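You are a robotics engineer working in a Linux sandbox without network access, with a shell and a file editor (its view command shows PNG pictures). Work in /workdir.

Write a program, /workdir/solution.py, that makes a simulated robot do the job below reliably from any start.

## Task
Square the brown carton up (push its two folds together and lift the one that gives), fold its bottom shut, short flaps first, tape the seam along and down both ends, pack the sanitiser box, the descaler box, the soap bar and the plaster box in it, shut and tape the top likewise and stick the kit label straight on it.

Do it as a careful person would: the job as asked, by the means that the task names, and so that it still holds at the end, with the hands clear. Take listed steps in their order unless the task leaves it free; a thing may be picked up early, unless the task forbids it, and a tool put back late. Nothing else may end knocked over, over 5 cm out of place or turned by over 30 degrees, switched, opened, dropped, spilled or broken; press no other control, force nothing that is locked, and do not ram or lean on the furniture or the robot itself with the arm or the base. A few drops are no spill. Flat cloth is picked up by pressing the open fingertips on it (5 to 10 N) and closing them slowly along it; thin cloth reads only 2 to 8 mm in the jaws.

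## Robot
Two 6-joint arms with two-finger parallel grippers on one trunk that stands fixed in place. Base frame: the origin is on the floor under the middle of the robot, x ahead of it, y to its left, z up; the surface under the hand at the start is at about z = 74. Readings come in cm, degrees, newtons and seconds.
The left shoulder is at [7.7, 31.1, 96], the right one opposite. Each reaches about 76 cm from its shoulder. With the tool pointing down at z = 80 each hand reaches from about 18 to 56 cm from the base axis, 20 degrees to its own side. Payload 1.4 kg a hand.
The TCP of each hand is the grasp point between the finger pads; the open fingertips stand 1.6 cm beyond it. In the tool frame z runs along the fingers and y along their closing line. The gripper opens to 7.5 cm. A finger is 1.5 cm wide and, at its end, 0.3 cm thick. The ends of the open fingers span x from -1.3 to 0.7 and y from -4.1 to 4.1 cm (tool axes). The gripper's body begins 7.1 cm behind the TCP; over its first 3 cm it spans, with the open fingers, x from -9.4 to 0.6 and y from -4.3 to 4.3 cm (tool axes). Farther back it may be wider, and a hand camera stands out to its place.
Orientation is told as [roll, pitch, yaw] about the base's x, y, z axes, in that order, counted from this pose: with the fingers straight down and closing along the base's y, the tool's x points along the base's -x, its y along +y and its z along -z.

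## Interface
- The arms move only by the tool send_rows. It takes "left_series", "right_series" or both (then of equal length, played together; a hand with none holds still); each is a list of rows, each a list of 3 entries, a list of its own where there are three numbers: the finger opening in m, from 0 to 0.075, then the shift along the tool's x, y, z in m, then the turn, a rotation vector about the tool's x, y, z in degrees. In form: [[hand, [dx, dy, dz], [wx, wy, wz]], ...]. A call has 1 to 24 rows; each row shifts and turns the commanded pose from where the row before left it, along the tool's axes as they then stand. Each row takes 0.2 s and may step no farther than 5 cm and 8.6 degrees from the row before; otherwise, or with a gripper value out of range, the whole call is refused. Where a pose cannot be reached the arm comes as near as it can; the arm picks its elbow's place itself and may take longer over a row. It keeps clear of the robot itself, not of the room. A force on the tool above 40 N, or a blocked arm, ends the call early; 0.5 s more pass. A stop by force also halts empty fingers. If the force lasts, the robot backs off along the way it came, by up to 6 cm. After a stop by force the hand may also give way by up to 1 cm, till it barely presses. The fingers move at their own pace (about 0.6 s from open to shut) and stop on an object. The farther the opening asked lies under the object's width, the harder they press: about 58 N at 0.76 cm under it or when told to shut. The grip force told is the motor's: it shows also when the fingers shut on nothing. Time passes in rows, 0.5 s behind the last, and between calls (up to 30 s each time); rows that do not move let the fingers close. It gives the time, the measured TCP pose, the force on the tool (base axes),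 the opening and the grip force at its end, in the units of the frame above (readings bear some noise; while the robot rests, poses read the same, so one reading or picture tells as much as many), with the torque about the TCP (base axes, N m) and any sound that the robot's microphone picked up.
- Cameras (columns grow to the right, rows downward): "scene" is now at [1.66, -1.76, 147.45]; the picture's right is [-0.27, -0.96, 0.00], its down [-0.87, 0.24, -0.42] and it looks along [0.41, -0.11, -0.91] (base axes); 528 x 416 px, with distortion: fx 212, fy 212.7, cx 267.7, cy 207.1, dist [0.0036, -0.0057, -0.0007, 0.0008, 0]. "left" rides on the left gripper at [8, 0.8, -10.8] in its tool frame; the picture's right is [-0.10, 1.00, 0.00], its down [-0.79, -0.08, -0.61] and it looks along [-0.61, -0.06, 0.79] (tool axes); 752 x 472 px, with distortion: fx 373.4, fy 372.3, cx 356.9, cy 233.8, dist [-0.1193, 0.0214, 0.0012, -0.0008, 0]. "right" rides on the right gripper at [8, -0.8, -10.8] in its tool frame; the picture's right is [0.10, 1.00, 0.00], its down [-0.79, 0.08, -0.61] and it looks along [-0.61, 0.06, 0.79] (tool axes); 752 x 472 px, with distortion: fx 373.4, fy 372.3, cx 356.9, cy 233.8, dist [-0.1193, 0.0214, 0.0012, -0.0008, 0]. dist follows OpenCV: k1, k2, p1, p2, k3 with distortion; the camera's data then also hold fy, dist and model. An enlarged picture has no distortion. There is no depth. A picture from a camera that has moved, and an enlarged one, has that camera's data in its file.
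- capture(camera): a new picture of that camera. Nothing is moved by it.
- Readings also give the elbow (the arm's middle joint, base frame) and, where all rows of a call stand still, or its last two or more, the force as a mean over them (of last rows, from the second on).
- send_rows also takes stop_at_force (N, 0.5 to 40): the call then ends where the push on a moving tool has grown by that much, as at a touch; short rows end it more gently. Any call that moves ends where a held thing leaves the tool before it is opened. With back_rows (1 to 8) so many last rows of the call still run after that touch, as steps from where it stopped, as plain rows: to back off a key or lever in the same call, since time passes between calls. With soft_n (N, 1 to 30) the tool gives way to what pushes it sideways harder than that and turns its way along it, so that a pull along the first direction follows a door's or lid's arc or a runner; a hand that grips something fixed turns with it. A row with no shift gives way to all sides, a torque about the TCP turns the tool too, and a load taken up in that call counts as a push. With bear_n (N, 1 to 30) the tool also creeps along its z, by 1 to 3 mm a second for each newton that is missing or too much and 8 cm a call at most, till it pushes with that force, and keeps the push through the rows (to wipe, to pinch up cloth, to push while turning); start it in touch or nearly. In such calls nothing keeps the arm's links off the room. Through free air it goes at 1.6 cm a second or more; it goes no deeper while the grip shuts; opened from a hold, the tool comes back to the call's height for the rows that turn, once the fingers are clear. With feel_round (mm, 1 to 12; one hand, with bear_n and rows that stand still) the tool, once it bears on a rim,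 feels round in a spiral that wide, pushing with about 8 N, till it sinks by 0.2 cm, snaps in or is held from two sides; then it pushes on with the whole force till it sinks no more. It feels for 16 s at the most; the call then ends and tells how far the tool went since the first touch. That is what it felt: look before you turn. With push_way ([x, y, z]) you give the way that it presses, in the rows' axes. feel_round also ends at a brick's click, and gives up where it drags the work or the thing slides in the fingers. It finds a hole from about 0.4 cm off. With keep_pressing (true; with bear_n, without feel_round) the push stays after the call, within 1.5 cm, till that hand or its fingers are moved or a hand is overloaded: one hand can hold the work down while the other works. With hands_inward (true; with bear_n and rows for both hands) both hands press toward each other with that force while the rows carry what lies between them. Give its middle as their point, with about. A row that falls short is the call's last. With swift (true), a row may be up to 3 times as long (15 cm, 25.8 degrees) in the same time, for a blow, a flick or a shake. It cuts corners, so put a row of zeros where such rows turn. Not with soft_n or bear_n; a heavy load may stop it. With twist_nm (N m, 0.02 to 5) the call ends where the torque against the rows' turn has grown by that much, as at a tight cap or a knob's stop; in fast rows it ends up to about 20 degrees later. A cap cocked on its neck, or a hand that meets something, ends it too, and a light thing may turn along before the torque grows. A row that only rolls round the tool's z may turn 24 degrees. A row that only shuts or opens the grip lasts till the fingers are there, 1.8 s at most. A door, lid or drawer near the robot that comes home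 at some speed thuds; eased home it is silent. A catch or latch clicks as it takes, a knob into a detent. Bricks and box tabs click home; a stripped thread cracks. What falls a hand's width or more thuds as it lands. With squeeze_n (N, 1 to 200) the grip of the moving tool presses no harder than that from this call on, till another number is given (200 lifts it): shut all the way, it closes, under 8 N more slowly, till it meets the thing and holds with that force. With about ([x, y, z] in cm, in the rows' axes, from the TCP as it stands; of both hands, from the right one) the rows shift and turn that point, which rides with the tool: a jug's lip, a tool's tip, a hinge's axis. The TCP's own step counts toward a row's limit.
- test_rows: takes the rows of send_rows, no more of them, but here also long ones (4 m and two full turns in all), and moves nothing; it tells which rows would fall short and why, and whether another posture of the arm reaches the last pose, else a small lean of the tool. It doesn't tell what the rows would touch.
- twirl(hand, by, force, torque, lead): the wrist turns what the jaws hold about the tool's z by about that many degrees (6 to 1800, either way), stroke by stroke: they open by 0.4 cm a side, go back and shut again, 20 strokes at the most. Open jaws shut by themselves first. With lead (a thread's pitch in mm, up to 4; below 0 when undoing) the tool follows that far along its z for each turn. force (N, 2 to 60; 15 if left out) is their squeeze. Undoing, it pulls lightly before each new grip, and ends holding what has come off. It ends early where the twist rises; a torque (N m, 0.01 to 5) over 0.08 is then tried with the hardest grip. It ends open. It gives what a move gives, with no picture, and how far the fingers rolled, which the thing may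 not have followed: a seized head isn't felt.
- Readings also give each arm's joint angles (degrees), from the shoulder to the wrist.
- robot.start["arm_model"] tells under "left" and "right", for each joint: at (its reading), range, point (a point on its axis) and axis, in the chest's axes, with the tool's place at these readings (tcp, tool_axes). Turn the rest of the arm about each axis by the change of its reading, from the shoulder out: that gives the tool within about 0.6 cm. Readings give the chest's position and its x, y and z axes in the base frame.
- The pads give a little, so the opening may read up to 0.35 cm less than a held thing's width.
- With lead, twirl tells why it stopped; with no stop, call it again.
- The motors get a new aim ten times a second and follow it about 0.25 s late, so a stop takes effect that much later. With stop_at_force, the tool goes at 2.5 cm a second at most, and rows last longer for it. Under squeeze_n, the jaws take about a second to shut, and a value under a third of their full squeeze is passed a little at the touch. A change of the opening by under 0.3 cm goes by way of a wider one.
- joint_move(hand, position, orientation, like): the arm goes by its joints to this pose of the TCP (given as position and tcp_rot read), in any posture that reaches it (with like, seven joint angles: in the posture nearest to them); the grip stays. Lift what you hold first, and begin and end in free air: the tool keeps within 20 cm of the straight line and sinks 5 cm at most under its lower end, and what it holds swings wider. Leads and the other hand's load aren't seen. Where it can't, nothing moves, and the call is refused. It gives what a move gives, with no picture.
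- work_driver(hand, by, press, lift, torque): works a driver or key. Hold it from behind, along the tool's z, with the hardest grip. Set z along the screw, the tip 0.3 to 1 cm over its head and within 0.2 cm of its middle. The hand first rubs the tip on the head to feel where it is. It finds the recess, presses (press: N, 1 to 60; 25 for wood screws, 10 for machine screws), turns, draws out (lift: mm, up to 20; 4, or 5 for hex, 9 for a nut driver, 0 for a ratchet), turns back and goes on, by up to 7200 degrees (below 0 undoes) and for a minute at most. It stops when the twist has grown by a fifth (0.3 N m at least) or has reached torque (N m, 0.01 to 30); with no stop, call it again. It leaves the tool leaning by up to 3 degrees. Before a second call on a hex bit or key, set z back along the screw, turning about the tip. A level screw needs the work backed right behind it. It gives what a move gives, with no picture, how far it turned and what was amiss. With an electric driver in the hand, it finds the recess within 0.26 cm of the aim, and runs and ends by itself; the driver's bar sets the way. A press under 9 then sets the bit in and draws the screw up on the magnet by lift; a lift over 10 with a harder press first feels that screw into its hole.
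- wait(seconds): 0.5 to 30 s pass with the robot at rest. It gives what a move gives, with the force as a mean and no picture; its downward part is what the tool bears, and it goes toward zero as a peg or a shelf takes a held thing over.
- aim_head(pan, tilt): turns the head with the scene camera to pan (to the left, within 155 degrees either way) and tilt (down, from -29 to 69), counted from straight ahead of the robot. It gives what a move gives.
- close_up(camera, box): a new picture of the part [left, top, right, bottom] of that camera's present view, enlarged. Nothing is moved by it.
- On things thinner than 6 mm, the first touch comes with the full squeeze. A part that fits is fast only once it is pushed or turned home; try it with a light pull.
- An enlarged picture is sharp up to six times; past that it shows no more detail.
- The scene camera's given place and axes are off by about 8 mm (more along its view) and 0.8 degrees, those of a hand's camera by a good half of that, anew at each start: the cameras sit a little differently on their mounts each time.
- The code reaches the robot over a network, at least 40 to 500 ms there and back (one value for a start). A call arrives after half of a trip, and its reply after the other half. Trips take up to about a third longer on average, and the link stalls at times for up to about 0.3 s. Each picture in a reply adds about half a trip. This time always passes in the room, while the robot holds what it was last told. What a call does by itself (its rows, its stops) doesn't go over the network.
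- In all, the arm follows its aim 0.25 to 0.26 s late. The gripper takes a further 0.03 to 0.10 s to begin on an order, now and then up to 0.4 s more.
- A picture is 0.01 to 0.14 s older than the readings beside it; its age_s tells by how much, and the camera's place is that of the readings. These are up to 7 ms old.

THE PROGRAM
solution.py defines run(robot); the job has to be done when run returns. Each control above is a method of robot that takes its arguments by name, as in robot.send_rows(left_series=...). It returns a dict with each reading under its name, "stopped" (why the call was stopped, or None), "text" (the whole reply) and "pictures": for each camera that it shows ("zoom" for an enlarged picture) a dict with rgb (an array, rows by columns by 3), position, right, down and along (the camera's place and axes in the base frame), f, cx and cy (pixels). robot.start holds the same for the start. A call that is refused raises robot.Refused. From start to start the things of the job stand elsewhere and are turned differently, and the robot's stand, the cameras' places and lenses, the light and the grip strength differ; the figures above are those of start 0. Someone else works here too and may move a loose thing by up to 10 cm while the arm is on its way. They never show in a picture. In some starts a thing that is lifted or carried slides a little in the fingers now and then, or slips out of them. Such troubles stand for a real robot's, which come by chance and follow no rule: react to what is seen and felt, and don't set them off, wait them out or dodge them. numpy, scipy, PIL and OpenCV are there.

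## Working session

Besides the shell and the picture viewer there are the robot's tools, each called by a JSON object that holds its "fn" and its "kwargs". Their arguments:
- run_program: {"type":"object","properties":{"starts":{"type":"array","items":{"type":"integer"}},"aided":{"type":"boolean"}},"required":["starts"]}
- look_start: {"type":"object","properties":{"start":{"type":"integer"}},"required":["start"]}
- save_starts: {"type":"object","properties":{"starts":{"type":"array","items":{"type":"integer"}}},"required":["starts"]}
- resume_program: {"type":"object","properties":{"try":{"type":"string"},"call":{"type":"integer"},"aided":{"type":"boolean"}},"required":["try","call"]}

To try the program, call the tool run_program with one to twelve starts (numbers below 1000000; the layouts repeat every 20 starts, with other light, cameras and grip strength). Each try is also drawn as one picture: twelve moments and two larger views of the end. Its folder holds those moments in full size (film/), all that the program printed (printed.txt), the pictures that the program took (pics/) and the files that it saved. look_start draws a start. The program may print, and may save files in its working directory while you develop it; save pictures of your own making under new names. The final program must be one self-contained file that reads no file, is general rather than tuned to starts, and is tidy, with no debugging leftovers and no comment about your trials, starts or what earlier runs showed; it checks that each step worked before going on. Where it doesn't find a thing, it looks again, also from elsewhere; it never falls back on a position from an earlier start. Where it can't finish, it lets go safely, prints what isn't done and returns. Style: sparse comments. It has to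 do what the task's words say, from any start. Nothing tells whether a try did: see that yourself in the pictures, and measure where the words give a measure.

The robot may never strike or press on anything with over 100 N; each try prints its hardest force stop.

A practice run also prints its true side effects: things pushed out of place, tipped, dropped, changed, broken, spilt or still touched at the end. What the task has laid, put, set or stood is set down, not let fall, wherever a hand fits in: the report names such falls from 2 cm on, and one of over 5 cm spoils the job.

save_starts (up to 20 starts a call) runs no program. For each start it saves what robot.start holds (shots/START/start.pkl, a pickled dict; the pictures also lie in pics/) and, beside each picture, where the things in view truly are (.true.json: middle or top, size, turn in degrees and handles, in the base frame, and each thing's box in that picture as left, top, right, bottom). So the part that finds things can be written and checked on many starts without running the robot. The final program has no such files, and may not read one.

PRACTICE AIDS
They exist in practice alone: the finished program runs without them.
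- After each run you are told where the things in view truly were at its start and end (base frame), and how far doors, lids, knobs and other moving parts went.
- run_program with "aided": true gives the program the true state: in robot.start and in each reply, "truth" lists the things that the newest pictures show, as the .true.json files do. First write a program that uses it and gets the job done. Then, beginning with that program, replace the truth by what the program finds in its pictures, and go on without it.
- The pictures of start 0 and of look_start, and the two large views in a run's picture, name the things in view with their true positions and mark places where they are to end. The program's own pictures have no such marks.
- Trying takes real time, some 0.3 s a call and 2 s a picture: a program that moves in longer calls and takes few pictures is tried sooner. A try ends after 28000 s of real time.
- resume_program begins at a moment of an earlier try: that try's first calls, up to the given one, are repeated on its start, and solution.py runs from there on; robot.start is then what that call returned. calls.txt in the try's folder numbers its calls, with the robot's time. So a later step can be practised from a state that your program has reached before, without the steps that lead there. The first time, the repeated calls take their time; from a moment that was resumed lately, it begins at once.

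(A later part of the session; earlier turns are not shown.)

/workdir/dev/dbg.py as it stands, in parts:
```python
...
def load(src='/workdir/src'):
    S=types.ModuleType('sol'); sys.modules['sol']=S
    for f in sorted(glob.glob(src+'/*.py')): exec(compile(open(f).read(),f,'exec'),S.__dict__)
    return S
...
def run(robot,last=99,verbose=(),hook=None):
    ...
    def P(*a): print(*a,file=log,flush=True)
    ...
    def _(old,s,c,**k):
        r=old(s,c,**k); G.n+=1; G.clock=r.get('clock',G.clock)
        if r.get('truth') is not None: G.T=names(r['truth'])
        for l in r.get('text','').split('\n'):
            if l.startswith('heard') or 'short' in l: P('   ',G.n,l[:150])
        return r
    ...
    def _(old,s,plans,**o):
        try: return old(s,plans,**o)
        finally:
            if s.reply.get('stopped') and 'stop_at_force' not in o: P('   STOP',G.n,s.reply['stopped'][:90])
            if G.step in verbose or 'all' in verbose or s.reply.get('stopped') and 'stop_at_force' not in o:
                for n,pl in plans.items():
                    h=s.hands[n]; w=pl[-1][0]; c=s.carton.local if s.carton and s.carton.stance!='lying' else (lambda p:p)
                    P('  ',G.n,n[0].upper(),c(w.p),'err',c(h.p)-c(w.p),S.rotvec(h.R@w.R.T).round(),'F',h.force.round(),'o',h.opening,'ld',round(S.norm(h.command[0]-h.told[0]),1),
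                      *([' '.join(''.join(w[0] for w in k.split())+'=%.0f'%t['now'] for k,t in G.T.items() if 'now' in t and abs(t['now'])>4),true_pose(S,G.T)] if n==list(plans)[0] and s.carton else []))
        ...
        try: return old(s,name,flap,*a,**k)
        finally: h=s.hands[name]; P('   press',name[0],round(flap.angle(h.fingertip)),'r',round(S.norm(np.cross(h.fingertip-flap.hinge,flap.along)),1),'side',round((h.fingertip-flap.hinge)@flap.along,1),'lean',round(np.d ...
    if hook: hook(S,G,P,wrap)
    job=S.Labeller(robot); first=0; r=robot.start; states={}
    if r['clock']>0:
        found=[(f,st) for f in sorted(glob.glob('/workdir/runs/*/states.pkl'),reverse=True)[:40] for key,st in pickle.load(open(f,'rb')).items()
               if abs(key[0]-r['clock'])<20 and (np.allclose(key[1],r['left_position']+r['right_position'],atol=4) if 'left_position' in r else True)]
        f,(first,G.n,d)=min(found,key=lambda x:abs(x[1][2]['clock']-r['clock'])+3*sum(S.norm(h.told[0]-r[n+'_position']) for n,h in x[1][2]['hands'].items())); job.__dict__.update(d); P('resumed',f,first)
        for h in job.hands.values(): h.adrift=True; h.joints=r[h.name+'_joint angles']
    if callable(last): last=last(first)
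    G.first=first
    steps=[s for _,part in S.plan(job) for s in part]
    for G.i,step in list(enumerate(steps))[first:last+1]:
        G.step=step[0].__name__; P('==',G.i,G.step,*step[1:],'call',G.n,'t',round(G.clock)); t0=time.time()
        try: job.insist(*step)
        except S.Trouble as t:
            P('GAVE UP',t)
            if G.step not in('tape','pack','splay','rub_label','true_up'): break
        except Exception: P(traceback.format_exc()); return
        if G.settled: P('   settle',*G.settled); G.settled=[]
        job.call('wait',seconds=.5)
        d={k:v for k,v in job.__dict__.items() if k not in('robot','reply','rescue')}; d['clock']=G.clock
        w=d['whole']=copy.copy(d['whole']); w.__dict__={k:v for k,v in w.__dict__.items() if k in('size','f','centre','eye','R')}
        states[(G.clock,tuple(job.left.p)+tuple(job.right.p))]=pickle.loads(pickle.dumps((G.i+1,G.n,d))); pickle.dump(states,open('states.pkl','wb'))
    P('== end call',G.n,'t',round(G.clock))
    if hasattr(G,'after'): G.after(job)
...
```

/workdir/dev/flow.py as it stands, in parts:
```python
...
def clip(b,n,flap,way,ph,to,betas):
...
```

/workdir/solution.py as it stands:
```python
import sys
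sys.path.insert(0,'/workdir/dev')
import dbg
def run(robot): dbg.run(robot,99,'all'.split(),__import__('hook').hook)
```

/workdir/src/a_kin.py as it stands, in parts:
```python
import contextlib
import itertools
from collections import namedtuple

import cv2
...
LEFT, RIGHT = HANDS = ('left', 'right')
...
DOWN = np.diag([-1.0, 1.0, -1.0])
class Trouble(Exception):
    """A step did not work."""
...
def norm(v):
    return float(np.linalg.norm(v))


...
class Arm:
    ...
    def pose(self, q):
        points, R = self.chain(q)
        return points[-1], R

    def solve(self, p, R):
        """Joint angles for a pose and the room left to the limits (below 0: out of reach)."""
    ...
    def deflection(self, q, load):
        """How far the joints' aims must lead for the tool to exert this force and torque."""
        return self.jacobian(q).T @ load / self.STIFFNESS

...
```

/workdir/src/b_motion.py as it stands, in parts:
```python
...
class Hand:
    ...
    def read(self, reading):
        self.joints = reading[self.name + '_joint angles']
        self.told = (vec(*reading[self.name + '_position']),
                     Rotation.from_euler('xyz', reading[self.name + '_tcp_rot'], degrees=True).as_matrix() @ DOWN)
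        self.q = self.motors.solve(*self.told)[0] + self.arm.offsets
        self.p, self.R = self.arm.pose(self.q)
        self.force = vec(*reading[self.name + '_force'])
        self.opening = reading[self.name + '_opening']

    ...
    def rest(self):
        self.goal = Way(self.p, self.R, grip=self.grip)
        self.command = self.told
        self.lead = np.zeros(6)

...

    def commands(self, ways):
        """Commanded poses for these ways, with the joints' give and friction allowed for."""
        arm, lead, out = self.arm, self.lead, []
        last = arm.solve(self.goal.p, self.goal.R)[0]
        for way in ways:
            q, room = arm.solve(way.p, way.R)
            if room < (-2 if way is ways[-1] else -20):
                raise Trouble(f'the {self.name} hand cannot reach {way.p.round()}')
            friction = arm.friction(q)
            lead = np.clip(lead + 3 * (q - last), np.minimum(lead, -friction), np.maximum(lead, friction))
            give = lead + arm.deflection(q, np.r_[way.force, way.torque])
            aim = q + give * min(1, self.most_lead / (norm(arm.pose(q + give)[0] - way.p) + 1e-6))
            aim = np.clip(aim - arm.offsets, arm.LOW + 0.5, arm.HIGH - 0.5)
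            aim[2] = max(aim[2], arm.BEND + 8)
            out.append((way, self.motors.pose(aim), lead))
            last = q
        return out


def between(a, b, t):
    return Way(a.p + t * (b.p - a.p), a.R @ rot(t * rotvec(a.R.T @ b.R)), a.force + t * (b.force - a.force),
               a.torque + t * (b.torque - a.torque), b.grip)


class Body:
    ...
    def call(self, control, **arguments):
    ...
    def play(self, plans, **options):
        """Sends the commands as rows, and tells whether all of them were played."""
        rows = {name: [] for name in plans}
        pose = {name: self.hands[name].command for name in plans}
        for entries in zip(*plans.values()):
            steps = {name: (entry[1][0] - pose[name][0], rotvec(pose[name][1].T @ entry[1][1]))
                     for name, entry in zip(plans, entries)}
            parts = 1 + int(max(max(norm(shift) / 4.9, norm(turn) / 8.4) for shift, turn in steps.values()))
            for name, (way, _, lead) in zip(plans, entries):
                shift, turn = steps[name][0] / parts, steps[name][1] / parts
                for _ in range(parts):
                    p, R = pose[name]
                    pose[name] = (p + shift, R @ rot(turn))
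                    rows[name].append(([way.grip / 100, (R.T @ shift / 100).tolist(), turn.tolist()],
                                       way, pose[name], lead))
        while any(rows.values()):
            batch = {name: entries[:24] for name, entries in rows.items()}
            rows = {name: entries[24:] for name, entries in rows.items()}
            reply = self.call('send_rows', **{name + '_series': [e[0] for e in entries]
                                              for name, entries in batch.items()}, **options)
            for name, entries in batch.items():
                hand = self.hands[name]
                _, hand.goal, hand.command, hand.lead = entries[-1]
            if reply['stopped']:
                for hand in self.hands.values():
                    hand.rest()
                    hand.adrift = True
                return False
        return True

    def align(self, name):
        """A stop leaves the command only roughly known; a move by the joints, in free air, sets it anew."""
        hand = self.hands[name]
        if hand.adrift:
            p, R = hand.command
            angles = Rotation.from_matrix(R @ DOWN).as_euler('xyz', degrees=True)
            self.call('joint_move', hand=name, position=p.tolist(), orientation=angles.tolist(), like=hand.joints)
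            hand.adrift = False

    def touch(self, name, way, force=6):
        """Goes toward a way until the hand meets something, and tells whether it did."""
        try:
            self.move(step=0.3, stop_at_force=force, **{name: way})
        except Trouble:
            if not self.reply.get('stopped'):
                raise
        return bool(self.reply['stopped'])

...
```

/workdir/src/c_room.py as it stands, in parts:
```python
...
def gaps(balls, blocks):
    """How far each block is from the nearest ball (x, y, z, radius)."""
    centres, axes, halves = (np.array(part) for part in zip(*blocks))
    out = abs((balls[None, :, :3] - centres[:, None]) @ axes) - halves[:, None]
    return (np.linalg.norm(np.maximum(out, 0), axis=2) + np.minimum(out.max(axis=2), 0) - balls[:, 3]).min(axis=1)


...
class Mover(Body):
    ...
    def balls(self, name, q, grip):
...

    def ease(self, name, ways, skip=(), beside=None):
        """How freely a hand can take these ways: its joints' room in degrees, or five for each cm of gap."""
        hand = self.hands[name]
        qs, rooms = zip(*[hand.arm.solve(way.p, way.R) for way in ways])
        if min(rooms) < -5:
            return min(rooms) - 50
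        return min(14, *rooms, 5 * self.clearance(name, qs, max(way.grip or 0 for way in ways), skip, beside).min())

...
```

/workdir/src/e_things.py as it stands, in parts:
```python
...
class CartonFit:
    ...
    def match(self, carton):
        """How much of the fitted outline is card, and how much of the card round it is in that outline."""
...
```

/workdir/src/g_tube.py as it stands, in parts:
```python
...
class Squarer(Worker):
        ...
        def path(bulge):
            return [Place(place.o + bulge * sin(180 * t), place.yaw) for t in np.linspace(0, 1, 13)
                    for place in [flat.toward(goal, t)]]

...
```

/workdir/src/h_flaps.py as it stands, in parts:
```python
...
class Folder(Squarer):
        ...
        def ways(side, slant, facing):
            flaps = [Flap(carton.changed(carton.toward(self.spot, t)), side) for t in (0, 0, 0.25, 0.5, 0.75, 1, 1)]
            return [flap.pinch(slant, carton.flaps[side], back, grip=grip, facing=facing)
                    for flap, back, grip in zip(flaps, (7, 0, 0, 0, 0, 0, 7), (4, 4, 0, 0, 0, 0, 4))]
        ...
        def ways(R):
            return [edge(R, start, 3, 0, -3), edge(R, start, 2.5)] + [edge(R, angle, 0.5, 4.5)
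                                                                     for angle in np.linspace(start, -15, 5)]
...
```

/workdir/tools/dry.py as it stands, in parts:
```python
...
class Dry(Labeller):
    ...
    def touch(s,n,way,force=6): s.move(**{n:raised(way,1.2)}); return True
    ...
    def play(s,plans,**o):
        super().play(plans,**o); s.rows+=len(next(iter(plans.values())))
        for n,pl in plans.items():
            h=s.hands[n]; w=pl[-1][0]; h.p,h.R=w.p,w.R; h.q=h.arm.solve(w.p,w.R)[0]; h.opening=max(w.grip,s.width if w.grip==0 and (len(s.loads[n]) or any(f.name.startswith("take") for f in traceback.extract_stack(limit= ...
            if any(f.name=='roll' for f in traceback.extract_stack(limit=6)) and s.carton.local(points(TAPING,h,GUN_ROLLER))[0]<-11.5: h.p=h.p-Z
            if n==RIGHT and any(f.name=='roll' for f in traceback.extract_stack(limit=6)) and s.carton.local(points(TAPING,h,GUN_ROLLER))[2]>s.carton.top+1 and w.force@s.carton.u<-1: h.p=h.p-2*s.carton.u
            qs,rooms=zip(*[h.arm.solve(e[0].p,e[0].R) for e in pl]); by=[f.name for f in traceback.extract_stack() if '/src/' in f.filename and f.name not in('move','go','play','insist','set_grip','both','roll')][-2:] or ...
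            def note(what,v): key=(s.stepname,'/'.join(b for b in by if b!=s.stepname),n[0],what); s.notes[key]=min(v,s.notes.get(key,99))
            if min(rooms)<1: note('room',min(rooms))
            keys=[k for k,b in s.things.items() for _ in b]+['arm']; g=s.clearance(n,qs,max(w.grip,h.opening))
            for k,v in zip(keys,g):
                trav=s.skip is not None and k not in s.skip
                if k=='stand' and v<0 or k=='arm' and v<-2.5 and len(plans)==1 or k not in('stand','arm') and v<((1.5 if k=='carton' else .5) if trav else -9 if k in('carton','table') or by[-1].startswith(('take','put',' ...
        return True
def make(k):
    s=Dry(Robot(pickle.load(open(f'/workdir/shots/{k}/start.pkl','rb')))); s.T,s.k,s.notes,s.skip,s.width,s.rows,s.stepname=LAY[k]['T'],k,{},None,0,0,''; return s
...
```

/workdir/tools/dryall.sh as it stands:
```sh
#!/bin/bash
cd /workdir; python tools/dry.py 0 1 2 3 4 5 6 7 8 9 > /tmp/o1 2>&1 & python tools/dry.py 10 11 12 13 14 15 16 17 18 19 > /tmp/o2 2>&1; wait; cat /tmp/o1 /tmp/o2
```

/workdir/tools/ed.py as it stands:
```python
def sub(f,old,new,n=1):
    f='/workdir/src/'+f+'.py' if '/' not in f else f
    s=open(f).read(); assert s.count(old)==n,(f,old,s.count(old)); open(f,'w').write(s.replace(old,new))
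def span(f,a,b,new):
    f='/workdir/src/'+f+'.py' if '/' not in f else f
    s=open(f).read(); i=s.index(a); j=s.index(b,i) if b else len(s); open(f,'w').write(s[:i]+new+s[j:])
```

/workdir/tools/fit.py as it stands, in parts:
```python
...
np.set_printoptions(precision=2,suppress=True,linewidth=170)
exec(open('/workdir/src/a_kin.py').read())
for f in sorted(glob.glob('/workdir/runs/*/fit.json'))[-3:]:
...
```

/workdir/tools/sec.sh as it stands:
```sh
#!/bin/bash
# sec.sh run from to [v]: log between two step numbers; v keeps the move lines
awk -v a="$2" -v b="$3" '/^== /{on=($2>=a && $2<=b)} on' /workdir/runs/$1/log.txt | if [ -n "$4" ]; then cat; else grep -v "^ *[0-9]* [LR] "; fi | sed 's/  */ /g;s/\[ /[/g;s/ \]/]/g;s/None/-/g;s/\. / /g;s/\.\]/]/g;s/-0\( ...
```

```bash
cd /workdir; python - <<'E'
import re,glob
for f in sorted(glob.glob('runs/114*/log.txt')):
    step=''
    for l in open(f):
        if l.startswith('=='): step=l.split()[1]
        m=re.match(r'\s+(see|refit)#(\d+) (\w+) \[([^\]]*)\] m=(\S+) err \[([^\]]*)\].*\[([^\]]*)\]$',l.strip('\n'))
        if m and step not in('11',):
            e=list(map(int,m[4].split()))[4:]; t=[None if x.strip()=='None' else int(x) for x in m[7].split(',')]
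            if any(b is not None and abs(a-b)>8 for a,b in zip(e,t)) and m[1]=='see' and not(f[14:16]=='20' and int(m[2])>125): print(f[14:16],step,m[2],m[3],e,t,m[5])
E
for s in 25 35 34; do echo "# $s"; tools/sec.sh 114_start$s 2 4 | cut -c1-150 | sed 's/\[-, -, -, -\]//' | head -24; done
```

```text
20 19 125 upr [88, 94, 89, 0] [88, 12, 90, 1] 0.98
22 10 68 inv [90, 43, 90, 89] [90, 90, 90, 89] 0.97
22 10 70 inv [90, 42, 90, 89] [90, 90, 90, 89] 0.97
22 10 73 inv [90, 43, 90, 89] [90, 90, 90, 89] 0.97
23 9 60 inv [78, 49, 85, 50] [88, 50, 88, 51] 0.97
23 10 64 inv [78, 49, 85, 50] [88, 50, 88, 51] 0.97
# 25
== 2 crack call 55 t 102
 flat#29 lyi [32 -27 -92 4 0 0 0 0] m=0.95 err [0.2 -0.3 0] 0.7 2.0 [0, 0, -, 0]
 flat#31 lyi [44 -21 -99 4 0 0 0 0] m=0.95 err [-0.1 -0.3 -0.1] 0.1 2.0 [-, 0, -, -]
 70 right hand out of reach, approached as far as the arm can: row 24 (row 24: the arm would meet the other arm; short by 0.9 cm and 2.0 degrees)
 72 left hand out of reach, approached as far as the arm can: row 1 (row 1: the arm would meet the other arm; short by 1.4 cm and 2.0 degrees)
 72 right hand out of reach, approached as far as the arm can: row 1 (row 1: the arm would meet the other arm; short by 1.1 cm and 2.0 degrees)
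 77 left hand out of reach, approached as far as the arm can: row 8 (row 8: the arm would meet the other arm; short by 0.5 cm and 1.0 degrees)
 78 right hand out of reach, approached as far as the arm can: row 1 (row 1: the arm would meet the other arm; short by 1.9 cm and 1.0 degrees)
!! crack, try 1: the fingertip has not found the flap's edge
 81 right hand out of reach, approached as far as the arm can: row 4 (row 4: the arm would meet the robot's body; short by 0.5 cm and 1.0 degrees)
 85 right hand out of reach, approached as far as the arm can: row 1 (row 1: the arm would meet the robot's body; short by 1.7 cm and 2.0 degrees)
 flat#33 lyi [45 -22 -101 4 0 0 0 0] m=0.95 err [0.2 -0.3 0] -0.1 2.0 [0, 0, -, 0]
 92 right hand out of reach, approached as far as the arm can: row 4 (row 4: the arm would meet the robot's body; short by 2.0 cm and 1.0 degrees)
 93 right hand out of reach, approached as far as the arm can: row 1 (row 1: the arm would meet the robot's body; short by 1.3 cm and 3.0 degrees)
 100 right hand out of reach, approached as far as the arm can: row 3 (row 3: the arm would meet the robot's body; short by 0.8 cm and 1.0 degrees)
!! crack, try 2: the fingertip has not found the flap's edge
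 105 right hand out of reach, approached as far as the arm can: row 10 (row 10: joint 6 at its end (1 is at the shoulder); short by 0.8 cm and 3.0 deg
 106 right hand out of reach, approached as far as the arm can: row 1 (row 1: joint 6 at its end (1 is at the shoulder); short by 0.7 cm and 3.0 degre
 flat#35 lyi [46 -23 -100 4 0 0 0 0] m=0.95 err [0.1 -0.3 -0.1] 0.5 2.0 [-, 0, -, 0]
 flat#37 lyi [42 -21 -116 4 0 0 0 0] m=0.95 err [0 -0.2 -0.1] 0.3 2.0 [-, 0, -, -]
 flat#39 lyi [43 -21 -117 4 0 0 0 0] m=0.95 err [0 -0.2 -0.1] 0.1 2.0 [-, 0, -, -]
 143 left hand out of reach, approached as far as the arm can: row 3 (row 3: the arm would meet the other arm; short by 2.3 cm and 3.0 degrees)
 flat#41 lyi [43 -21 -118 4 0 0 0 0] m=0.95 err [0.5 -0.2 0] 0.2 2.0 [0, 0, -, 0]
 147 left hand out of reach, approached as far as the arm can: row 8 (row 8: the arm is stretched; short by 1.0 cm and 1.0 degrees)
# 35
== 2 crack call 55 t 103
 flat#29 lyi [44 -10 14 4 0 0 0 0] m=0.95 err [-0.2 0.1 0] 0.1 2.0 [0, -, -, 0]
 flat#31 lyi [40 -12 -35 4 0 0 0 0] m=0.95 err [-0.3 0 0] 0.1 - [0, 0, -, 0]
 flat#33 lyi [46 -14 -89 4 0 0 0 0] m=0.95 err [-0.2 -0.2 -0.1] -0.1 2.0 [-, 0, -, -]
 87 right hand out of reach, approached as far as the arm can: row 1 (row 1: the arm would meet the other arm; short by 0.5 cm and 3.0 degrees)
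 88 right hand out of reach, approached as far as the arm can: row 1 (row 1: the arm would meet the other arm; short by 1.3 cm and 1.0 degrees)
 94 right hand out of reach, approached as far as the arm can: row 10 (row 10: joint 4 at its end (1 is at the shoulder); short by 3.5 cm and 5.0 degr
 see#35 lyi [46 -15 -88 4 0 4 0 0] m=0.98 err [-0.3 -0.2 -0.1] 0.1 2.0 [-, 0, -, -]
!! crack, try 1: the flap did not come up
 flat#36 lyi [46 -15 -89 4 0 0 0 0] m=0.95 err [-0.3 -0.1 -0.1] 0.3 2.0 [-, 0, -, -]
 111 right hand out of reach, approached as far as the arm can: row 5 (row 5: the arm would meet the other arm; short by 0.7 cm and 1.0 degrees)
 112 right hand out of reach, approached as far as the arm can: row 1 (row 1: the arm would meet the other arm; short by 0.7 cm and 4.0 degrees)
 113 right hand out of reach, approached as far as the arm can: row 1 (row 1: the arm would meet the other arm; short by 2.2 cm and 2.0 degrees)
 119 right hand out of reach, approached as far as the arm can: row 9 (row 9: joint 4 at its end (1 is at the shoulder); short by 2.1 cm and 3.0 degre
 see#38 lyi [46 -15 -88 4 0 3 0 0] m=0.98 err [-0.2 -0.2 -0.1] 0.0 2.0 [-, 0, -, -]
!! crack, try 2: the flap did not come up
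 flat#39 lyi [46 -15 -89 4 0 0 0 0] m=0.95 err [-0.2 -0.1 -0.1] 0.4 2.0 [-, 0, -, -]
 137 right hand out of reach, approached as far as the arm can: row 5 (row 5: the arm would meet the other arm; short by 1.0 cm and 1.0 degrees)
 138 right hand out of reach, approached as far as the arm can: row 1 (row 1: the arm would meet the other arm; short by 0.5 cm and 3.0 degrees)
 139 right hand out of reach, approached as far as the arm can: row 1 (row 1: the arm would meet the other arm; short by 2.1 cm and 2.0 degrees)
 145 right hand out of reach, approached as far as the arm can: row 9 (row 9: joint 4 at its end (1 is at the shoulder); short by 1.1 cm and 2.0 degre
 see#41 lyi [46 -15 -88 4 0 4 0 0] m=0.98 err [-0.2 -0.3 -0.1] 0.1 2.0 [-, 0, -, -]
!! crack, try 3: the flap did not come up
GAVE UP 'crack' failed 3 times
# 34
== 2 crack call 55 t 100
 flat#29 lyi [35 -21 -75 4 0 0 0 0] m=0.95 err [-0.1 -0.3 0] 0.2 2.0 [0, 0, -, 0]
 flat#31 lyi [45 -21 -81 4 0 0 0 0] m=0.95 err [-0.2 -0.3 -0.1] 0.2 2.0 [-, 0, -, 0]
 see#33 lyi [45 -21 -80 4 0 -13 0 0] m=0.98 err [-0.2 -0.3 -0.2] 0.2 2.0 [-, -16, 0, 0]
!! crack, try 1: the flap did not come up
 flat#34 lyi [46 -21 -80 4 0 0 0 0] m=0.95 err [-0.3 -0.4 -0.2] -0.2 2.0 [-, -16, 0, 0]
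 see#36 lyi [46 -21 -81 4 0 -25 0 0] m=0.98 err [-0.2 -0.3 -0.2] 0.3 2.0 [-, -26, 0, 0]
 settle l2>4 r5>1 l4>2 r2>1
== 3 open_up call 112 t 238
 see#37 lyi [46 -21 -81 4 0 -25 0 0] m=0.98 err [-0.2 -0.3 -0.2] 0.3 2.0 [-, -26, 0, 0]
 129 left hand out of reach, approached as far as the arm can: row 2 (row 2: the arm would meet the other arm; short by 3.1 cm and 1.0 degrees)
 see#39 lyi [44 -16 -92 49 0 -25 0 0] m=0.98 err [0 -0.3 -0.1] -0.1 47.9 [0, -25, 0, 0]
 settle l3>6 r1>1
== 4 stand call 133 t 286
 see#40 lyi [44 -16 -92 49 0 -25 0 0] m=0.98 err [0 -0.3 -0.1] -0.1 47.9 [0, -25, 0, 0]
 135 left hand out of reach, approached as far as the arm can: row 14 (row 14: the arm would meet the robot's body; short by 1.0 cm and 2.0 degrees)
 136 left hand out of reach, approached as far as the arm can: row 1 (row 1: the arm would meet the robot's body; short by 2.4 cm and 4.0 degrees)
!! stand, try 1: the carton has been moved
 138 left hand out of reach, approached as far as the arm can: row 1 (row 1: the arm is stretched; short by 0.8 cm and 1.0 degrees)
 139 left hand out of reach, approached as far as the arm can: row 1 (row 1: the arm is stretched; short by 0.9 cm and 1.0 degrees)
 STOP 139 stopped in row 2 (left hand): the arm was blocked (hand on something outside); the command
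 see#42 lyi [42 -25 -95 11 0 -19 0 0] m=0.99 err [-0.1 -0.4 0.1] -0.1 12.0 [0, -19, 0, 0]
 148 left hand out of reach, approached as far as the arm can: row 22 (row 22: the arm would meet the robot's body; short by 0.7 cm and 1.0 degrees)
 149 left hand out of reach, approached as far as the arm can: row 1 (row 1: the arm would meet the robot's body; short by 1.7 cm and 0.0 degrees)
```

```bash
cd /workdir; python - <<'E'
import re,glob,collections
for f in sorted(glob.glob('runs/114*/log.txt')):
    step=''; out=collections.OrderedDict()
    for l in open(f):
        if l.startswith('=='): step=l.split()[1]
        if l.startswith('!!'): step+="'"
        m=re.match(r'\s+(\d+) (left|right) hand out of reach.*row (\d+): (.*?); short by ([\d.]+)',l)
        if m and "'" not in step: out.setdefault(step,[]).append(f"{m[1]}{m[2][0]}:{m[4].split()[-1][:5]}{m[5]}")
    print(f[14:16],'; '.join(k+' '+' '.join(v[:7]) for k,v in out.items()))
E
ls runs/114_start35; sed -n 86,89p runs/114_start35/calls.txt | cut -c1-400; grep -m2 -o "right hand out of reach[^\"]*" runs/114_start35/rec.jsonl | cut -c1-700
```

```text
20 
21 
22 
23 
24 10 328l:arm1.6 329l:arm1.3 330r:arm0.6 331r:arm0.6 340r:arm0.6 341r:arm0.3 342r:arm0.6
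25 2 70r:arm0.9 72l:arm1.4 72r:arm1.1 77l:arm0.5 78r:arm1.9
27 
29 
31 
34 3 129l:arm3.1; 4 135l:body1.0 136l:body2.4
35 2 87r:arm0.5 88r:arm1.3 94r:shoul3.5
37 
calls.txt
film
film.png
log.txt
looks.pkl
pics
printed.txt
solution.py
states.pkl
86 185.6 s send_rows
87 186.4 s send_rows
88 187.3 s send_rows
89 190.8 s waitgrep: runs/114_start35/rec.jsonl: No such file or directory
```

```bash
cd /workdir; tools/sec.sh 114_start35 2 2 v | awk '/flat#33/{on=1} on; /try 1/{exit}' | sed 's/ o 0\.[0-9]*//;s/ up\[.*//;s/ [lrb]w=[0-9]*//g;s/hand out of reach.*row [0-9]*://' | cut -c1-120; cat tools/fitlim.py | head -50
```

```text
 flat#33 lyi [46 -14 -89 4 0 0 0 0] m=0.95 err [-0.2 -0.2 -0.1] -0.1 2.0 [-, 0, -, -]
 77 L [43.4 -12.5 79.2] err [-0.5 0.2 -0.1] [0 0 0] F [-3 3 0] ld 1.1 C[45.9 -13.7 73.3] -81
 79 R [32.1 -19.3 76.9] err [-0.3 0 -0.3] [-1 0 0] F [0 0 1] ld 0.5 C[45.9 -13.7 73.3] -81
 80 L [43.4 -12.5 79.2] err [0.1 -0.4 0.2] [-1 0 0] F [-3 3 0] ld 1.1 C[45.9 -13.7 73.3] -81
 80 R [32.1 -19.3 76.9] err [-0.2 0.1 -0.1] [0 0 0] F [0 0 -1] ld 0.9
 81 L [43.4 -12.5 79.2] err [-1.1 1.5 -2] [2 2 0] F [0 0 0] ld 1.6 C[45.9 -13.7 73.3] -81
 81 R [32.1 -19.3 76.9] err [-0.2 0.1 0] [0 0 0] F [-1 0 -1] ld 1.0
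 83 R [32.1 -19.3 74.4] err [-0.3 0.1 1.1] [1 0 0] F [-1 -1 2] ld 0.0 C[45.9 -13.7 73.3] -81
 84 L [43.4 -12.5 76.9] err [0 0 0.3] [0 0 0] F [-2 3 1] ld 1.0 C[46.3 -14 73.3] -81
 85 L [43.4 -12.5 76.7] err [-0.4 -0.2 0.2] [0 1 0] F [0 3 14] ld 9.1 C[46.3 -14.1 73.3] -80
 86 R [33.7 -19.3 75.8] err [0 0.1 0.2] [0 0 1] F [-6 0 3] ld 2.6 C[46.3 -14.1 73.3] -80
 87 right  the arm would meet the other arm; short by 0.5 cm and 3.0 degrees)
 87 R [33.4 -19.3 75.4] err [0.3 0.1 0.6] [-1 30 0] F [-2 0 2] ld 3.4 C[46.3 -14.1 73.3] -80
 88 right  the arm would meet the other arm; short by 1.3 cm and 1.0 degrees)
 88 R [35.4 -19.2 80.3] err [-1.7 0.1 -4.3] [-1 30 0] F [-2 -1 2] ld 11.1 C[46.3 -14.1 73.3] -80
 90 R [32.8 -19.3 78.8] err [-5.2 -1.9 -3.2] [-4 34 -1] F [2 0 1] ld 6.3 C[46.3 -14.1 73.3] -80
 91 L [45.3 -6.5 83.2] err [0.1 0.2 -0.5] [0 0 0] F [4 -2 0] ld 1.1 C[46.3 -14 73.3] -81
 91 R [31.7 -19.3 83.4] err [-2.1 -1.2 -2.8] [-5 34 1] F [0 0 -1] ld 4.8
 92 L [26 47 102] err [-0.2 0.1 0.1] [1 0 0] F [1 0 0] ld 0.7 C[46.3 -14 73.3] -81
 94 right  joint 4 at its end (1 is at the shoulder); short by 3.5 cm and 5.0 degrees)
 94 R [26 -47 102] err [11 6.9 -8.2] [-4 30 -14] F [-3 1 -1] ld 16.2 C[46.4 -14.5 73.4] -80
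 see#35 lyi [46 -15 -88 4 0 4 0 0] m=0.98 err [-0.3 -0.2 -0.1] 0.1 2.0 [-, 0, -, -]
!! crack, try 1: the flap did not come up
import pickle,re,numpy as np,glob
for f in sorted(glob.glob('/workdir/src/*.py')): exec(open(f).read())
o=[x for x in pickle.load(open('runs/051_start2/limiter.pkl','rb')) if 'body' not in x[2]]
y=np.array(['other arm' in x[2] for x in o])
A={n:Arm(n) for n in HANDS}
def pts(n,p,R):
    q=A[n].solve(p,R)[0]; P,_=A[n].chain(q); return np.array(P),R
D=[[pts(LEFT,*x[0]),pts(RIGHT,*x[1])] for x in o]
PL=np.array([d[0][0] for d in D]);PR=np.array([d[1][0] for d in D]);RL=np.array([d[0][1] for d in D]);RR=np.array([d[1][1] for d in D])
def spheres(P,R,th,s):
    C=[];r=[]
    for t in (.25,.5,.75,1): C.append(P[:,1]+t*(P[:,2]-P[:,1])); r.append(th[0])
    C.append((P[:,2]+P[:,3])/2); r.append(th[1]); C.append(P[:,3]); r.append(th[1])
    for k in range(2,len(th),3):
        C.append(P[:,4]+R@vec(th[k],0,th[k+1])); r.append(th[k+2])
    return np.stack(C,1),np.array(r)
def clear(th):
    a,ra=spheres(PL,RL,th,1); b,rb=spheres(PR,RR,th,-1)
    d=np.linalg.norm(a[:,:,None]-b[:,None],axis=3)-ra[:,None]-rb[None]
    return d.reshape(len(d),-1)
th0=vec(5,5, 0,-1,1.5, -2,-4,3, -4.5,-9,5, 8,-10.8,3, 2,-9,4)
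def loss(th):
    d=clear(th); m=-np.log(np.exp(-d*2).sum(1))/2
    return np.logaddexp(0,np.where(y,m,-m)*1.5).sum()+.03*((th-th0)**2).sum()
r=optimize.minimize(loss,th0,method='L-BFGS-B'); th=r.x
np.set_printoptions(precision=1,suppress=True); print(r.fun,th[:2],th[2:].reshape(-1,3))
m=clear(th).min(1); print('err',((m<0)!=y).sum(),'of',y.sum(), np.sort(m[y])[-8:], np.sort(m[~y])[:8])
```

```bash
cd /workdir; ls runs/*/limiter.pkl; cat > /tmp/m.py <<'E'
import sys; sys.path.insert(0,'/workdir/tools')
from dry import *
s=make(0); o=pickle.load(open('runs/051_start2/limiter.pkl','rb')); print(len(o)); print([x[2] for x in o if 'other' in x[2]][0]); print([x[2] for x in o if 'other' not in x[2]][0])
o=[x for x in o if 'body' not in x[2]]; y=np.array(['other arm' in x[2] for x in o]); g=[];who=[]
for x in o:
    a,b=(s.balls(n,s.hands[n].arm.solve(*x[i])[0],7.5) for i,n in enumerate(HANDS))
    d=distance.cdist(a[:,:3],b[:,:3])-a[:,3:]-b[:,3]; g.append(d.min()); who.append(np.unravel_index(d.argmin(),d.shape))
g=np.array(g); print(len(a)); 
for lo in range(-4,9): m=(g>=lo)&(g<lo+1); print(lo,m.sum(),y[m].sum())
print([(round(g[i],1),*map(int,who[i])) for i in np.argsort(-g) if y[i]][:25])
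E
python /tmp/m.py; grep -n "test_rows" -B12 -A6 runs/051_start2/solution.py | head -60
```

```text
runs/051_start2/limiter.pkl
800
left hand would fall short: row 1 (row 1: the arm would meet the other arm; short by 2.9 cm and 14.0 degrees; another posture of the arm reaches the last pose)
right hand would fall short: row 1 (row 1: the arm would meet the other arm; short by 3.8 cm and 5.0 degrees; another posture of the arm reaches the last pose)
every row is in reach
52
-4 39 27
-3 102 48
-2 102 18
-1 69 3
0 61 0
1 51 1
2 50 0
3 49 0
4 37 0
5 30 0
6 30 0
7 27 0
8 20 0
[(np.float64(1.6), 46, 31), (np.float64(-0.6), 26, 40), (np.float64(-1.0), 46, 43), (np.float64(-1.0), 46, 15), (np.float64(-1.0), 38, 30), (np.float64(-1.2), 47, 46), (np.float64(-1.3), 14, 11), (np.float64(-1.3), 46, 47), (np.float64(-1.4), 40, 9), (np.float64(-1.4), 33, 42), (np.float64(-1.7), 21, 35), (np.float64(-1.7), 46, 15), (np.float64(-1.8), 46, 31), (np.float64(-1.8), 37, 37), (np.float64(-1.8), 46, 47), (np.float64(-1.9), 31, 39), (np.float64(-1.9), 37, 39), (np.float64(-1.9), 11, 34), (np.float64(-1.9), 15, 41), (np.float64(-1.9), 41, 10), (np.float64(-2.0), 46, 15), (np.float64(-2.0), 37, 39), (np.float64(-2.0), 13, 34), (np.float64(-2.1), 32, 10), (np.float64(-2.1), 45, 44)]
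```

```bash
cd /workdir; PYTHONPATH=tools python - <<'E'
from ed import *
sub('src/a_kin.py','import itertools\n','import itertools\nimport re\n')
span('src/b_motion.py','        while any(rows.values()):','    def align(self',
'''        missed = 0.0
        while any(rows.values()):
            reply = self.call('send_rows', **{name + '_series': [entry[0] for entry in entries[:24]]
                                              for name, entries in rows.items()}, **options)
            # A row that falls short is the last one of its call.
            shorts = re.findall(r'(left|right) hand out of reach.*?row (\\d+).*?short by ([\\d.]+) cm and ([\\d.]+)', reply['text'])
            played = min([24] + [int(row) for _, row, _, _ in shorts])
            for name, entries in rows.items():
                hand = self.hands[name]
                _, hand.goal, hand.command, hand.lead = entries[:played][-1]
                del entries[:played]
            if reply['stopped']:
                for hand in self.hands.values():
                    hand.rest()
                    hand.adrift = True
                return False
            for name, _, shift, turn in shorts:
                self.hands[name].adrift = True
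                missed += max(float(shift), float(turn) / 4)
            if missed > 3.5:
                raise Trouble('an arm does not get past the robot itself')
        return True

''')
span('src/b_motion.py','    def align(self','    def touch(self',
'''    def align(self, name):
        """A stop leaves the command only roughly known; a move by the joints, in free air, sets it anew."""
        hand = self.hands[name]
        if hand.adrift or norm(hand.p - hand.goal.p) > 2:
            p, R = hand.command
            angles = Rotation.from_matrix(R @ DOWN).as_euler('xyz', degrees=True)
            self.call('joint_move', hand=name, position=p.tolist(), orientation=angles.tolist(),
                      like=np.insert(hand.motors.solve(p, R)[0], 2, 0).tolist())
            hand.adrift = False

''')
sub('src/b_motion.py',"        self.joints = reading[self.name + '_joint angles']\n","")
sub('dev/dbg.py',"h.adrift=True; h.joints=r[h.name+'_joint angles']","h.adrift=True")
sub('dev/dbg.py',"P('   ',G.n,l[:150])","P('   ',G.n,l[:260].replace('hand out of reach, approached as far as the arm can','SHORT'))")
span('src/b_motion.py','    def commands(self','def between(',
'''    def aim(self, way, q, lead=0.0):
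        """The joints' aims that bring the hand to a way."""
        give = lead + self.arm.deflection(q, np.r_[way.force, way.torque])
        return q + give * min(1, self.most_lead / (norm(self.arm.pose(q + give)[0] - way.p) + 1e-6))

    def commands(self, ways):
        """Commanded poses for these ways, with the joints' give and friction allowed for."""
        arm, lead, out = self.arm, self.lead, []
        last = arm.solve(self.goal.p, self.goal.R)[0]
        for way in ways:
            q, room = arm.solve(way.p, way.R)
            if room < (-2 if way is ways[-1] else -20):
                raise Trouble(f'the {self.name} hand cannot reach {way.p.round()}')
            friction = arm.friction(q)
            lead = np.clip(lead + 3 * (q - last), np.minimum(lead, -friction), np.maximum(lead, friction))
            aim = np.clip(self.aim(way, q, lead) - arm.offsets, arm.LOW + 0.5, arm.HIGH - 0.5)
            aim[2] = max(aim[2], arm.BEND + 8)
            out.append((way, self.motors.pose(aim), lead))
            last = q
        return out


''')
sub('src/c_room.py','''    def ease(self, name, ways''','''    def apart(self, lefts, rights):
        """The gap between the arms as they are commanded for these ways; below 0 the robot holds them back."""
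        a, b = (np.vstack([self.balls(hand.name, hand.aim(way, hand.arm.solve(way.p, way.R)[0]), way.grip or 0)
                           for way in ways]) for hand, ways in ((self.left, lefts), (self.right, rights)))
        return (distance.cdist(a[:, :3], b[:, :3]) - a[:, 3:] - b[:, 3]).min() + 0.5

    def ease(self, name, ways''')
sub('tools/dry.py',"        for n,pl in plans.items():\n","""        N=len(next(iter(plans.values()))); by=[f.name for f in traceback.extract_stack() if '/src/' in f.filename and f.name not in('move','go','play','insist','set_grip','both','roll')][-1:]
        def cb(n,i):
            h=s.hands[n]; w,c=plans[n][i][:2] if n in plans else (h.goal,h.command); b=s.balls(n,h.arm.solve(*c)[0],w.grip); return b[:len(b)-len(s.loads[n])] if 0 else np.delete(b,np.s_[45:45+len(s.loads[n])],0)
        for i in {*range(0,N,2),N-1}:
            a,b=cb(LEFT,i),cb(RIGHT,i); g=(distance.cdist(a[:,:3],b[:,:3])-a[:,3:]-b[:,3]).min()
            for what,v in ('ARM',g),('BODY',gaps(np.vstack([a,b]),s.things['stand']).min()):
                key=(s.stepname,by[0] if by and by[0]!=s.stepname else '','',what)
                if v<(1 if what=='ARM' else 0): s.notes[key]=min(v,s.notes.get(key,99))
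        for n,pl in plans.items():
""")
sub('tools/dry.py',"if k=='stand' and v<0 or k=='arm' and v<-2.5 and len(plans)==1 or k not in","if k not in")
sub('tools/dry.py',"((1.5 if k=='carton' else .5)","((1 if k=='carton' else .5)")
E
python - <<'E'
import sys; sys.path.insert(0,'/workdir/tools')
from dry import *
s=make(0)
for n,h in s.hands.items(): print(np.insert(h.motors.solve(*h.told)[0],2,0), s.robot.start[n+'_joint angles'])
print(len(s.FINGER)*2+len(s.PALM))
E
python tools/dry.py 0 1 5 > /tmp/o1 2>&1 & python tools/dry.py 4 14 15 > /tmp/o2 2>&1; wait; cat /tmp/o1 /tmp/o2
```

```text
[-32.6  24.1   0.   81.1  74.3  90.6 -32. ] [-32.6, 24.0, 0.0, 81.2, 74.3, 90.7, -32.0]
[29.3 13.   0.  85.3 81.8 89.5 28.8] [29.3, 12.8, 0.0, 85.4, 81.8, 89.5, 28.8]
45
0 spot [ 43. -18.] -25 slides 1 (-3.6, 20, 1, 0) r40:40,-34 r20:40,-34 r30:37,-34 21s
     crack ARM -1.6
1 spot [ 42. -27.] -31 slides 1 (-3.6, 32, -1, -15) l0:34,11 l30:31,11 r-30:28,-37 23s
     crack ARM -2.2; pack take_good/travel l carton 0.9; pack put_good/travel r carton -0.0
5 spot [ 39. -18.] -25 slides 1 (-3.6, 26, 1, 0) l0:40,-1 r40:31,-31 23s
     crack ARM -2.3; start_near_flap raise_flap BODY -1.1; start_near_flap fold BODY -0.7
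4 spot [ 42. -18.] -25 slides 1 (-3.6, 20, 1, 0) r10:40,-37 l0:41,4 r10:40,-37 r40:40,-37 r40:40,-37 21s
     crack ARM -1.8; start_near_flap raise_flap BODY -0.3
14 spot [ 40. -18.] -25 slides 1 (-3.6, 40, 1, 0) r40:43,-1 r40:40,-1 23s
     crack ARM -0.7; start_near_flap raise_flap BODY -1.1; start_near_flap fold BODY -0.7; take_label travel l carton 0.1
15 spot [ 43. -18.] -25 slides 2 (-3.6, 20, 1, 0) l0:37,5 l0:37,5 l0:31,5 l0:31,5 21s
     crack ARM -2.3
```

```bash
cd /workdir; f(){ sed 's/hand out of reach.*row [0-9]*://;s/ roll//;s/heard: //' | cut -c1-110; }; echo "# 24"; tools/sec.sh 114_start24 10 10 | f | awk '1;/try 1/{exit}' | grep -v "^ [0-9]* rip"; echo "# 22";  tools/sec.sh 114_start22 10 10 | f | grep -v "^ \[" | uniq | head -40
```

```text
# 24
== 10 tape call 278 t 626
 tape gun#60 [42.3 -55.6] -19 err [-0.7 0.1] 0
 tape gun#62 [40.7 -57.1] 29 err [-0.4 -0.2] 0
 see#63 inv [43 -19 -20 89 80 49 86 50] m=0.97 err [-0.1 0 -0.1] -0.2 88.8 [88, 49, 88, 51]
 gun #65 droop -0.7 err handle [-0.3 -0.1 0.3] centre [-0.2 -0.1 0.4]er b -0.1 -13.0 92
 [13 -4.2] is [12.5 0.2 -4.6] b 0.2 F [3 -4] C [-0.1 0.3] L [-7.2 -0.2] [-1 14]
 [11.4 -4.2] is [10.7 0.2 -4.2] b -0.1 F [8 -2] C [-0.3 0.3] L [-7.4 -0.1] [-3 14]
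 [10.7 -1] is [9.4 0.2 -1.1] b 0.0 F [7 -5] C [-1.3 0.2] L [-8.3 -0.3] [-4 18]
 [9.4 -0.4] is [9.9 0 0.2] b -0.2 F [7 -2] C [-1.3 0.2] L [-8.3 -0.3] [-2 16]
 [9.4 0.2] is [9.5 0.3 1] b 0.2 F [2 -3] C [-0.1 0.3] L [-7.2 -0.1] [-1 14]
 [9.4 0.8] is [7.1 0.9 1.1] b 0.9 F [-1 -4] C [-0.2 0.4] L [-7.2 -0.1] [-2 14]
 [7.1 1.1] is [6.1 0.4 0.8] b 0.6 F [2 4] C [-0.2 0.4] L [-7.2 -0.1] [-1 14]
 [4.4 0.8] is [5 -0.2 0.8] b -0.0 F [3 4] C [-0.2 0.4] L [-7.2 -0.1] [-2 13]
 328 left  the arm would meet the other arm; short by 1.6 cm and 3.0 degrees)
 329 left  the arm would meet the other arm; short by 1.3 cm and 5.0 degrees)
 330 right  the arm would meet the other arm; short by 0.6 cm and 1.0 degrees)
 331 right  the arm would meet the other arm; short by 0.6 cm and 1.0 degrees)
 [-10.6 0.8] is [4.9 -0.2 0.8] b -0.1 F [2 3] C [-0.1 -0.2] L [-6.4 0.7] [1 5]
 [-11.3 0.8] is [4.3 0.1 0.9] b -0.3 F [2 1] C [-0.1 -0.2] L [-6.4 0.7] [0 6]
 [-11.9 0.8] is [4 0 0.9] b -0.3 F [2 0] C [-0.1 -0.2] L [-6.4 0.7] [1 5]
 [-12.5 0.8] is [3.2 -0.1 1] b -0.5 F [3 0] C [-0.1 -0.2] L [-6.4 0.7] [1 6]
 [-13.1 0.8] is [2.4 -0.1 0.9] b -0.6 F [2 -1] C [-0.1 -0.2] L [-6.4 0.7] [1 6]
 [-13.7 0.8] is [1.5 -0.1 1] b -0.3 F [2 -2] C [-0.2 -0.2] L [-6.4 0.7] [0 6]
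 [-14.3 0.8] is [1 -0.2 1] b -0.4 F [1 -2] C [-0.2 -0.2] L [-6.5 0.7] [1 6]
 [-14.9 0.8] is [0.9 -0.6 1] b -1.1 F [4 -3] C [-0.2 -0.2] L [-6.5 0.7] [1 5]
 [-15.5 0.8] is [0.8 -0.7 1] b -1.1 F [4 -3] C [-0.2 -0.2] L [-6.5 0.7] [1 6]
 340 right  the arm would meet the other arm; short by 0.6 cm and 0.0 degrees)
 [-16.1 0.8] is [0.8 -0.7 1.1] b -1.4 F [4 -3] C [-0.2 -0.2] L [-6.5 0.7] [1 5]
 341 right  the arm would meet the other arm; short by 0.3 cm and 0.0 degrees)
 [-16.7 0.8] is [0.8 -0.8 1.1] b -1.4 F [5 -2] C [-0.2 -0.2] L [-6.5 0.7] [0 5]
 342 right  the arm would meet the other arm; short by 0.6 cm and 0.0 degrees)
 [-17.3 0.8] is [0.8 -0.8 1.1] b -1.4 F [5 -1] C [-0.2 -0.2] L [-6.5 0.7] [1 5]
!! tape, try 1: theer has not come to the near edge
# 22
== 10 tape call 315 t 650
 tape gun#61 [38.9 -47.3] 8 err [-0.6 -0.1] 0
 tape gun#63 [40.9 -56.9] 29 err [-0.5 -0.2] 0
 see#64 inv [44 -18 -25 88 80 49 88 49] m=0.96 err [-0.2 -0.1 -0.1] -0.9 89.1 [87, 49, 88, 51]
 gun #66 droop 1.0 err handle [-0.3 -0.2 0.3] centre [-0.4 -0.2 0.4]er b -0.2 -24.0 91
 359 rip, rip
 360 rip
 362 rip
 363 rip
 366 rip, rip, rip
 367 rip, rip
 369 rip
 370 rip
 371 snap
 see#68 inv [46 -18 -18 89 90 43 90 89] m=0.97 err [-0.2 -0.1 -0.1] -0.5 89.1 [90, 90, 90, 89]
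!! tape, try 1: the strip has a gap
 tape gun#69 [41.1 -57] 29 err [-0.5 -0.2] 1
 see#70 inv [46 -18 -18 89 90 42 90 89] m=0.97 err [-0.2 0 -0.1] -0.4 89.1 [90, 90, 90, 89]
 STOP 400 stopped in row 10 (right hand): the held thing left the tool; the commanded pose is now th
!! tape, try 2: a move was stopped: stopped in row 10 (right hand): the held thing left the tool; the commande
 tape gun#72 [40.9 -58.4] 30 err [-0.4 -0.2] 0
 see#73 inv [46 -18 -18 89 90 43 90 89] m=0.97 err [-0.2 -0.1 -0.1] -0.4 89.1 [90, 90, 90, 89]
 gun #75 droop 3.0 err handle [-0.3 -0.6 0.2] centre [-0.3 -0.4 0.3]er b -0.1 -21.0 89
 433 rip, rip
 436 rip
 437 rip
 440 rip, rip, rip
 441 rip, rip
 443 rip
 444 rip
 445 snap
 STOP 451 stopped in row 24 (right hand): the held thing left the tool; the commanded pose is now th
!! tape, try 3: a move was stopped: stopped in row 24 (right hand): the held thing left the tool; the commande
GAVE UP 'tape' failed 3 times
 settle r5>4 r4>2 r8>1 r2>2 r1>1 l3>4 r2>2 r5>0 r3>4 r4>1 r6>1 r4>2 l3>3 r3>2
```

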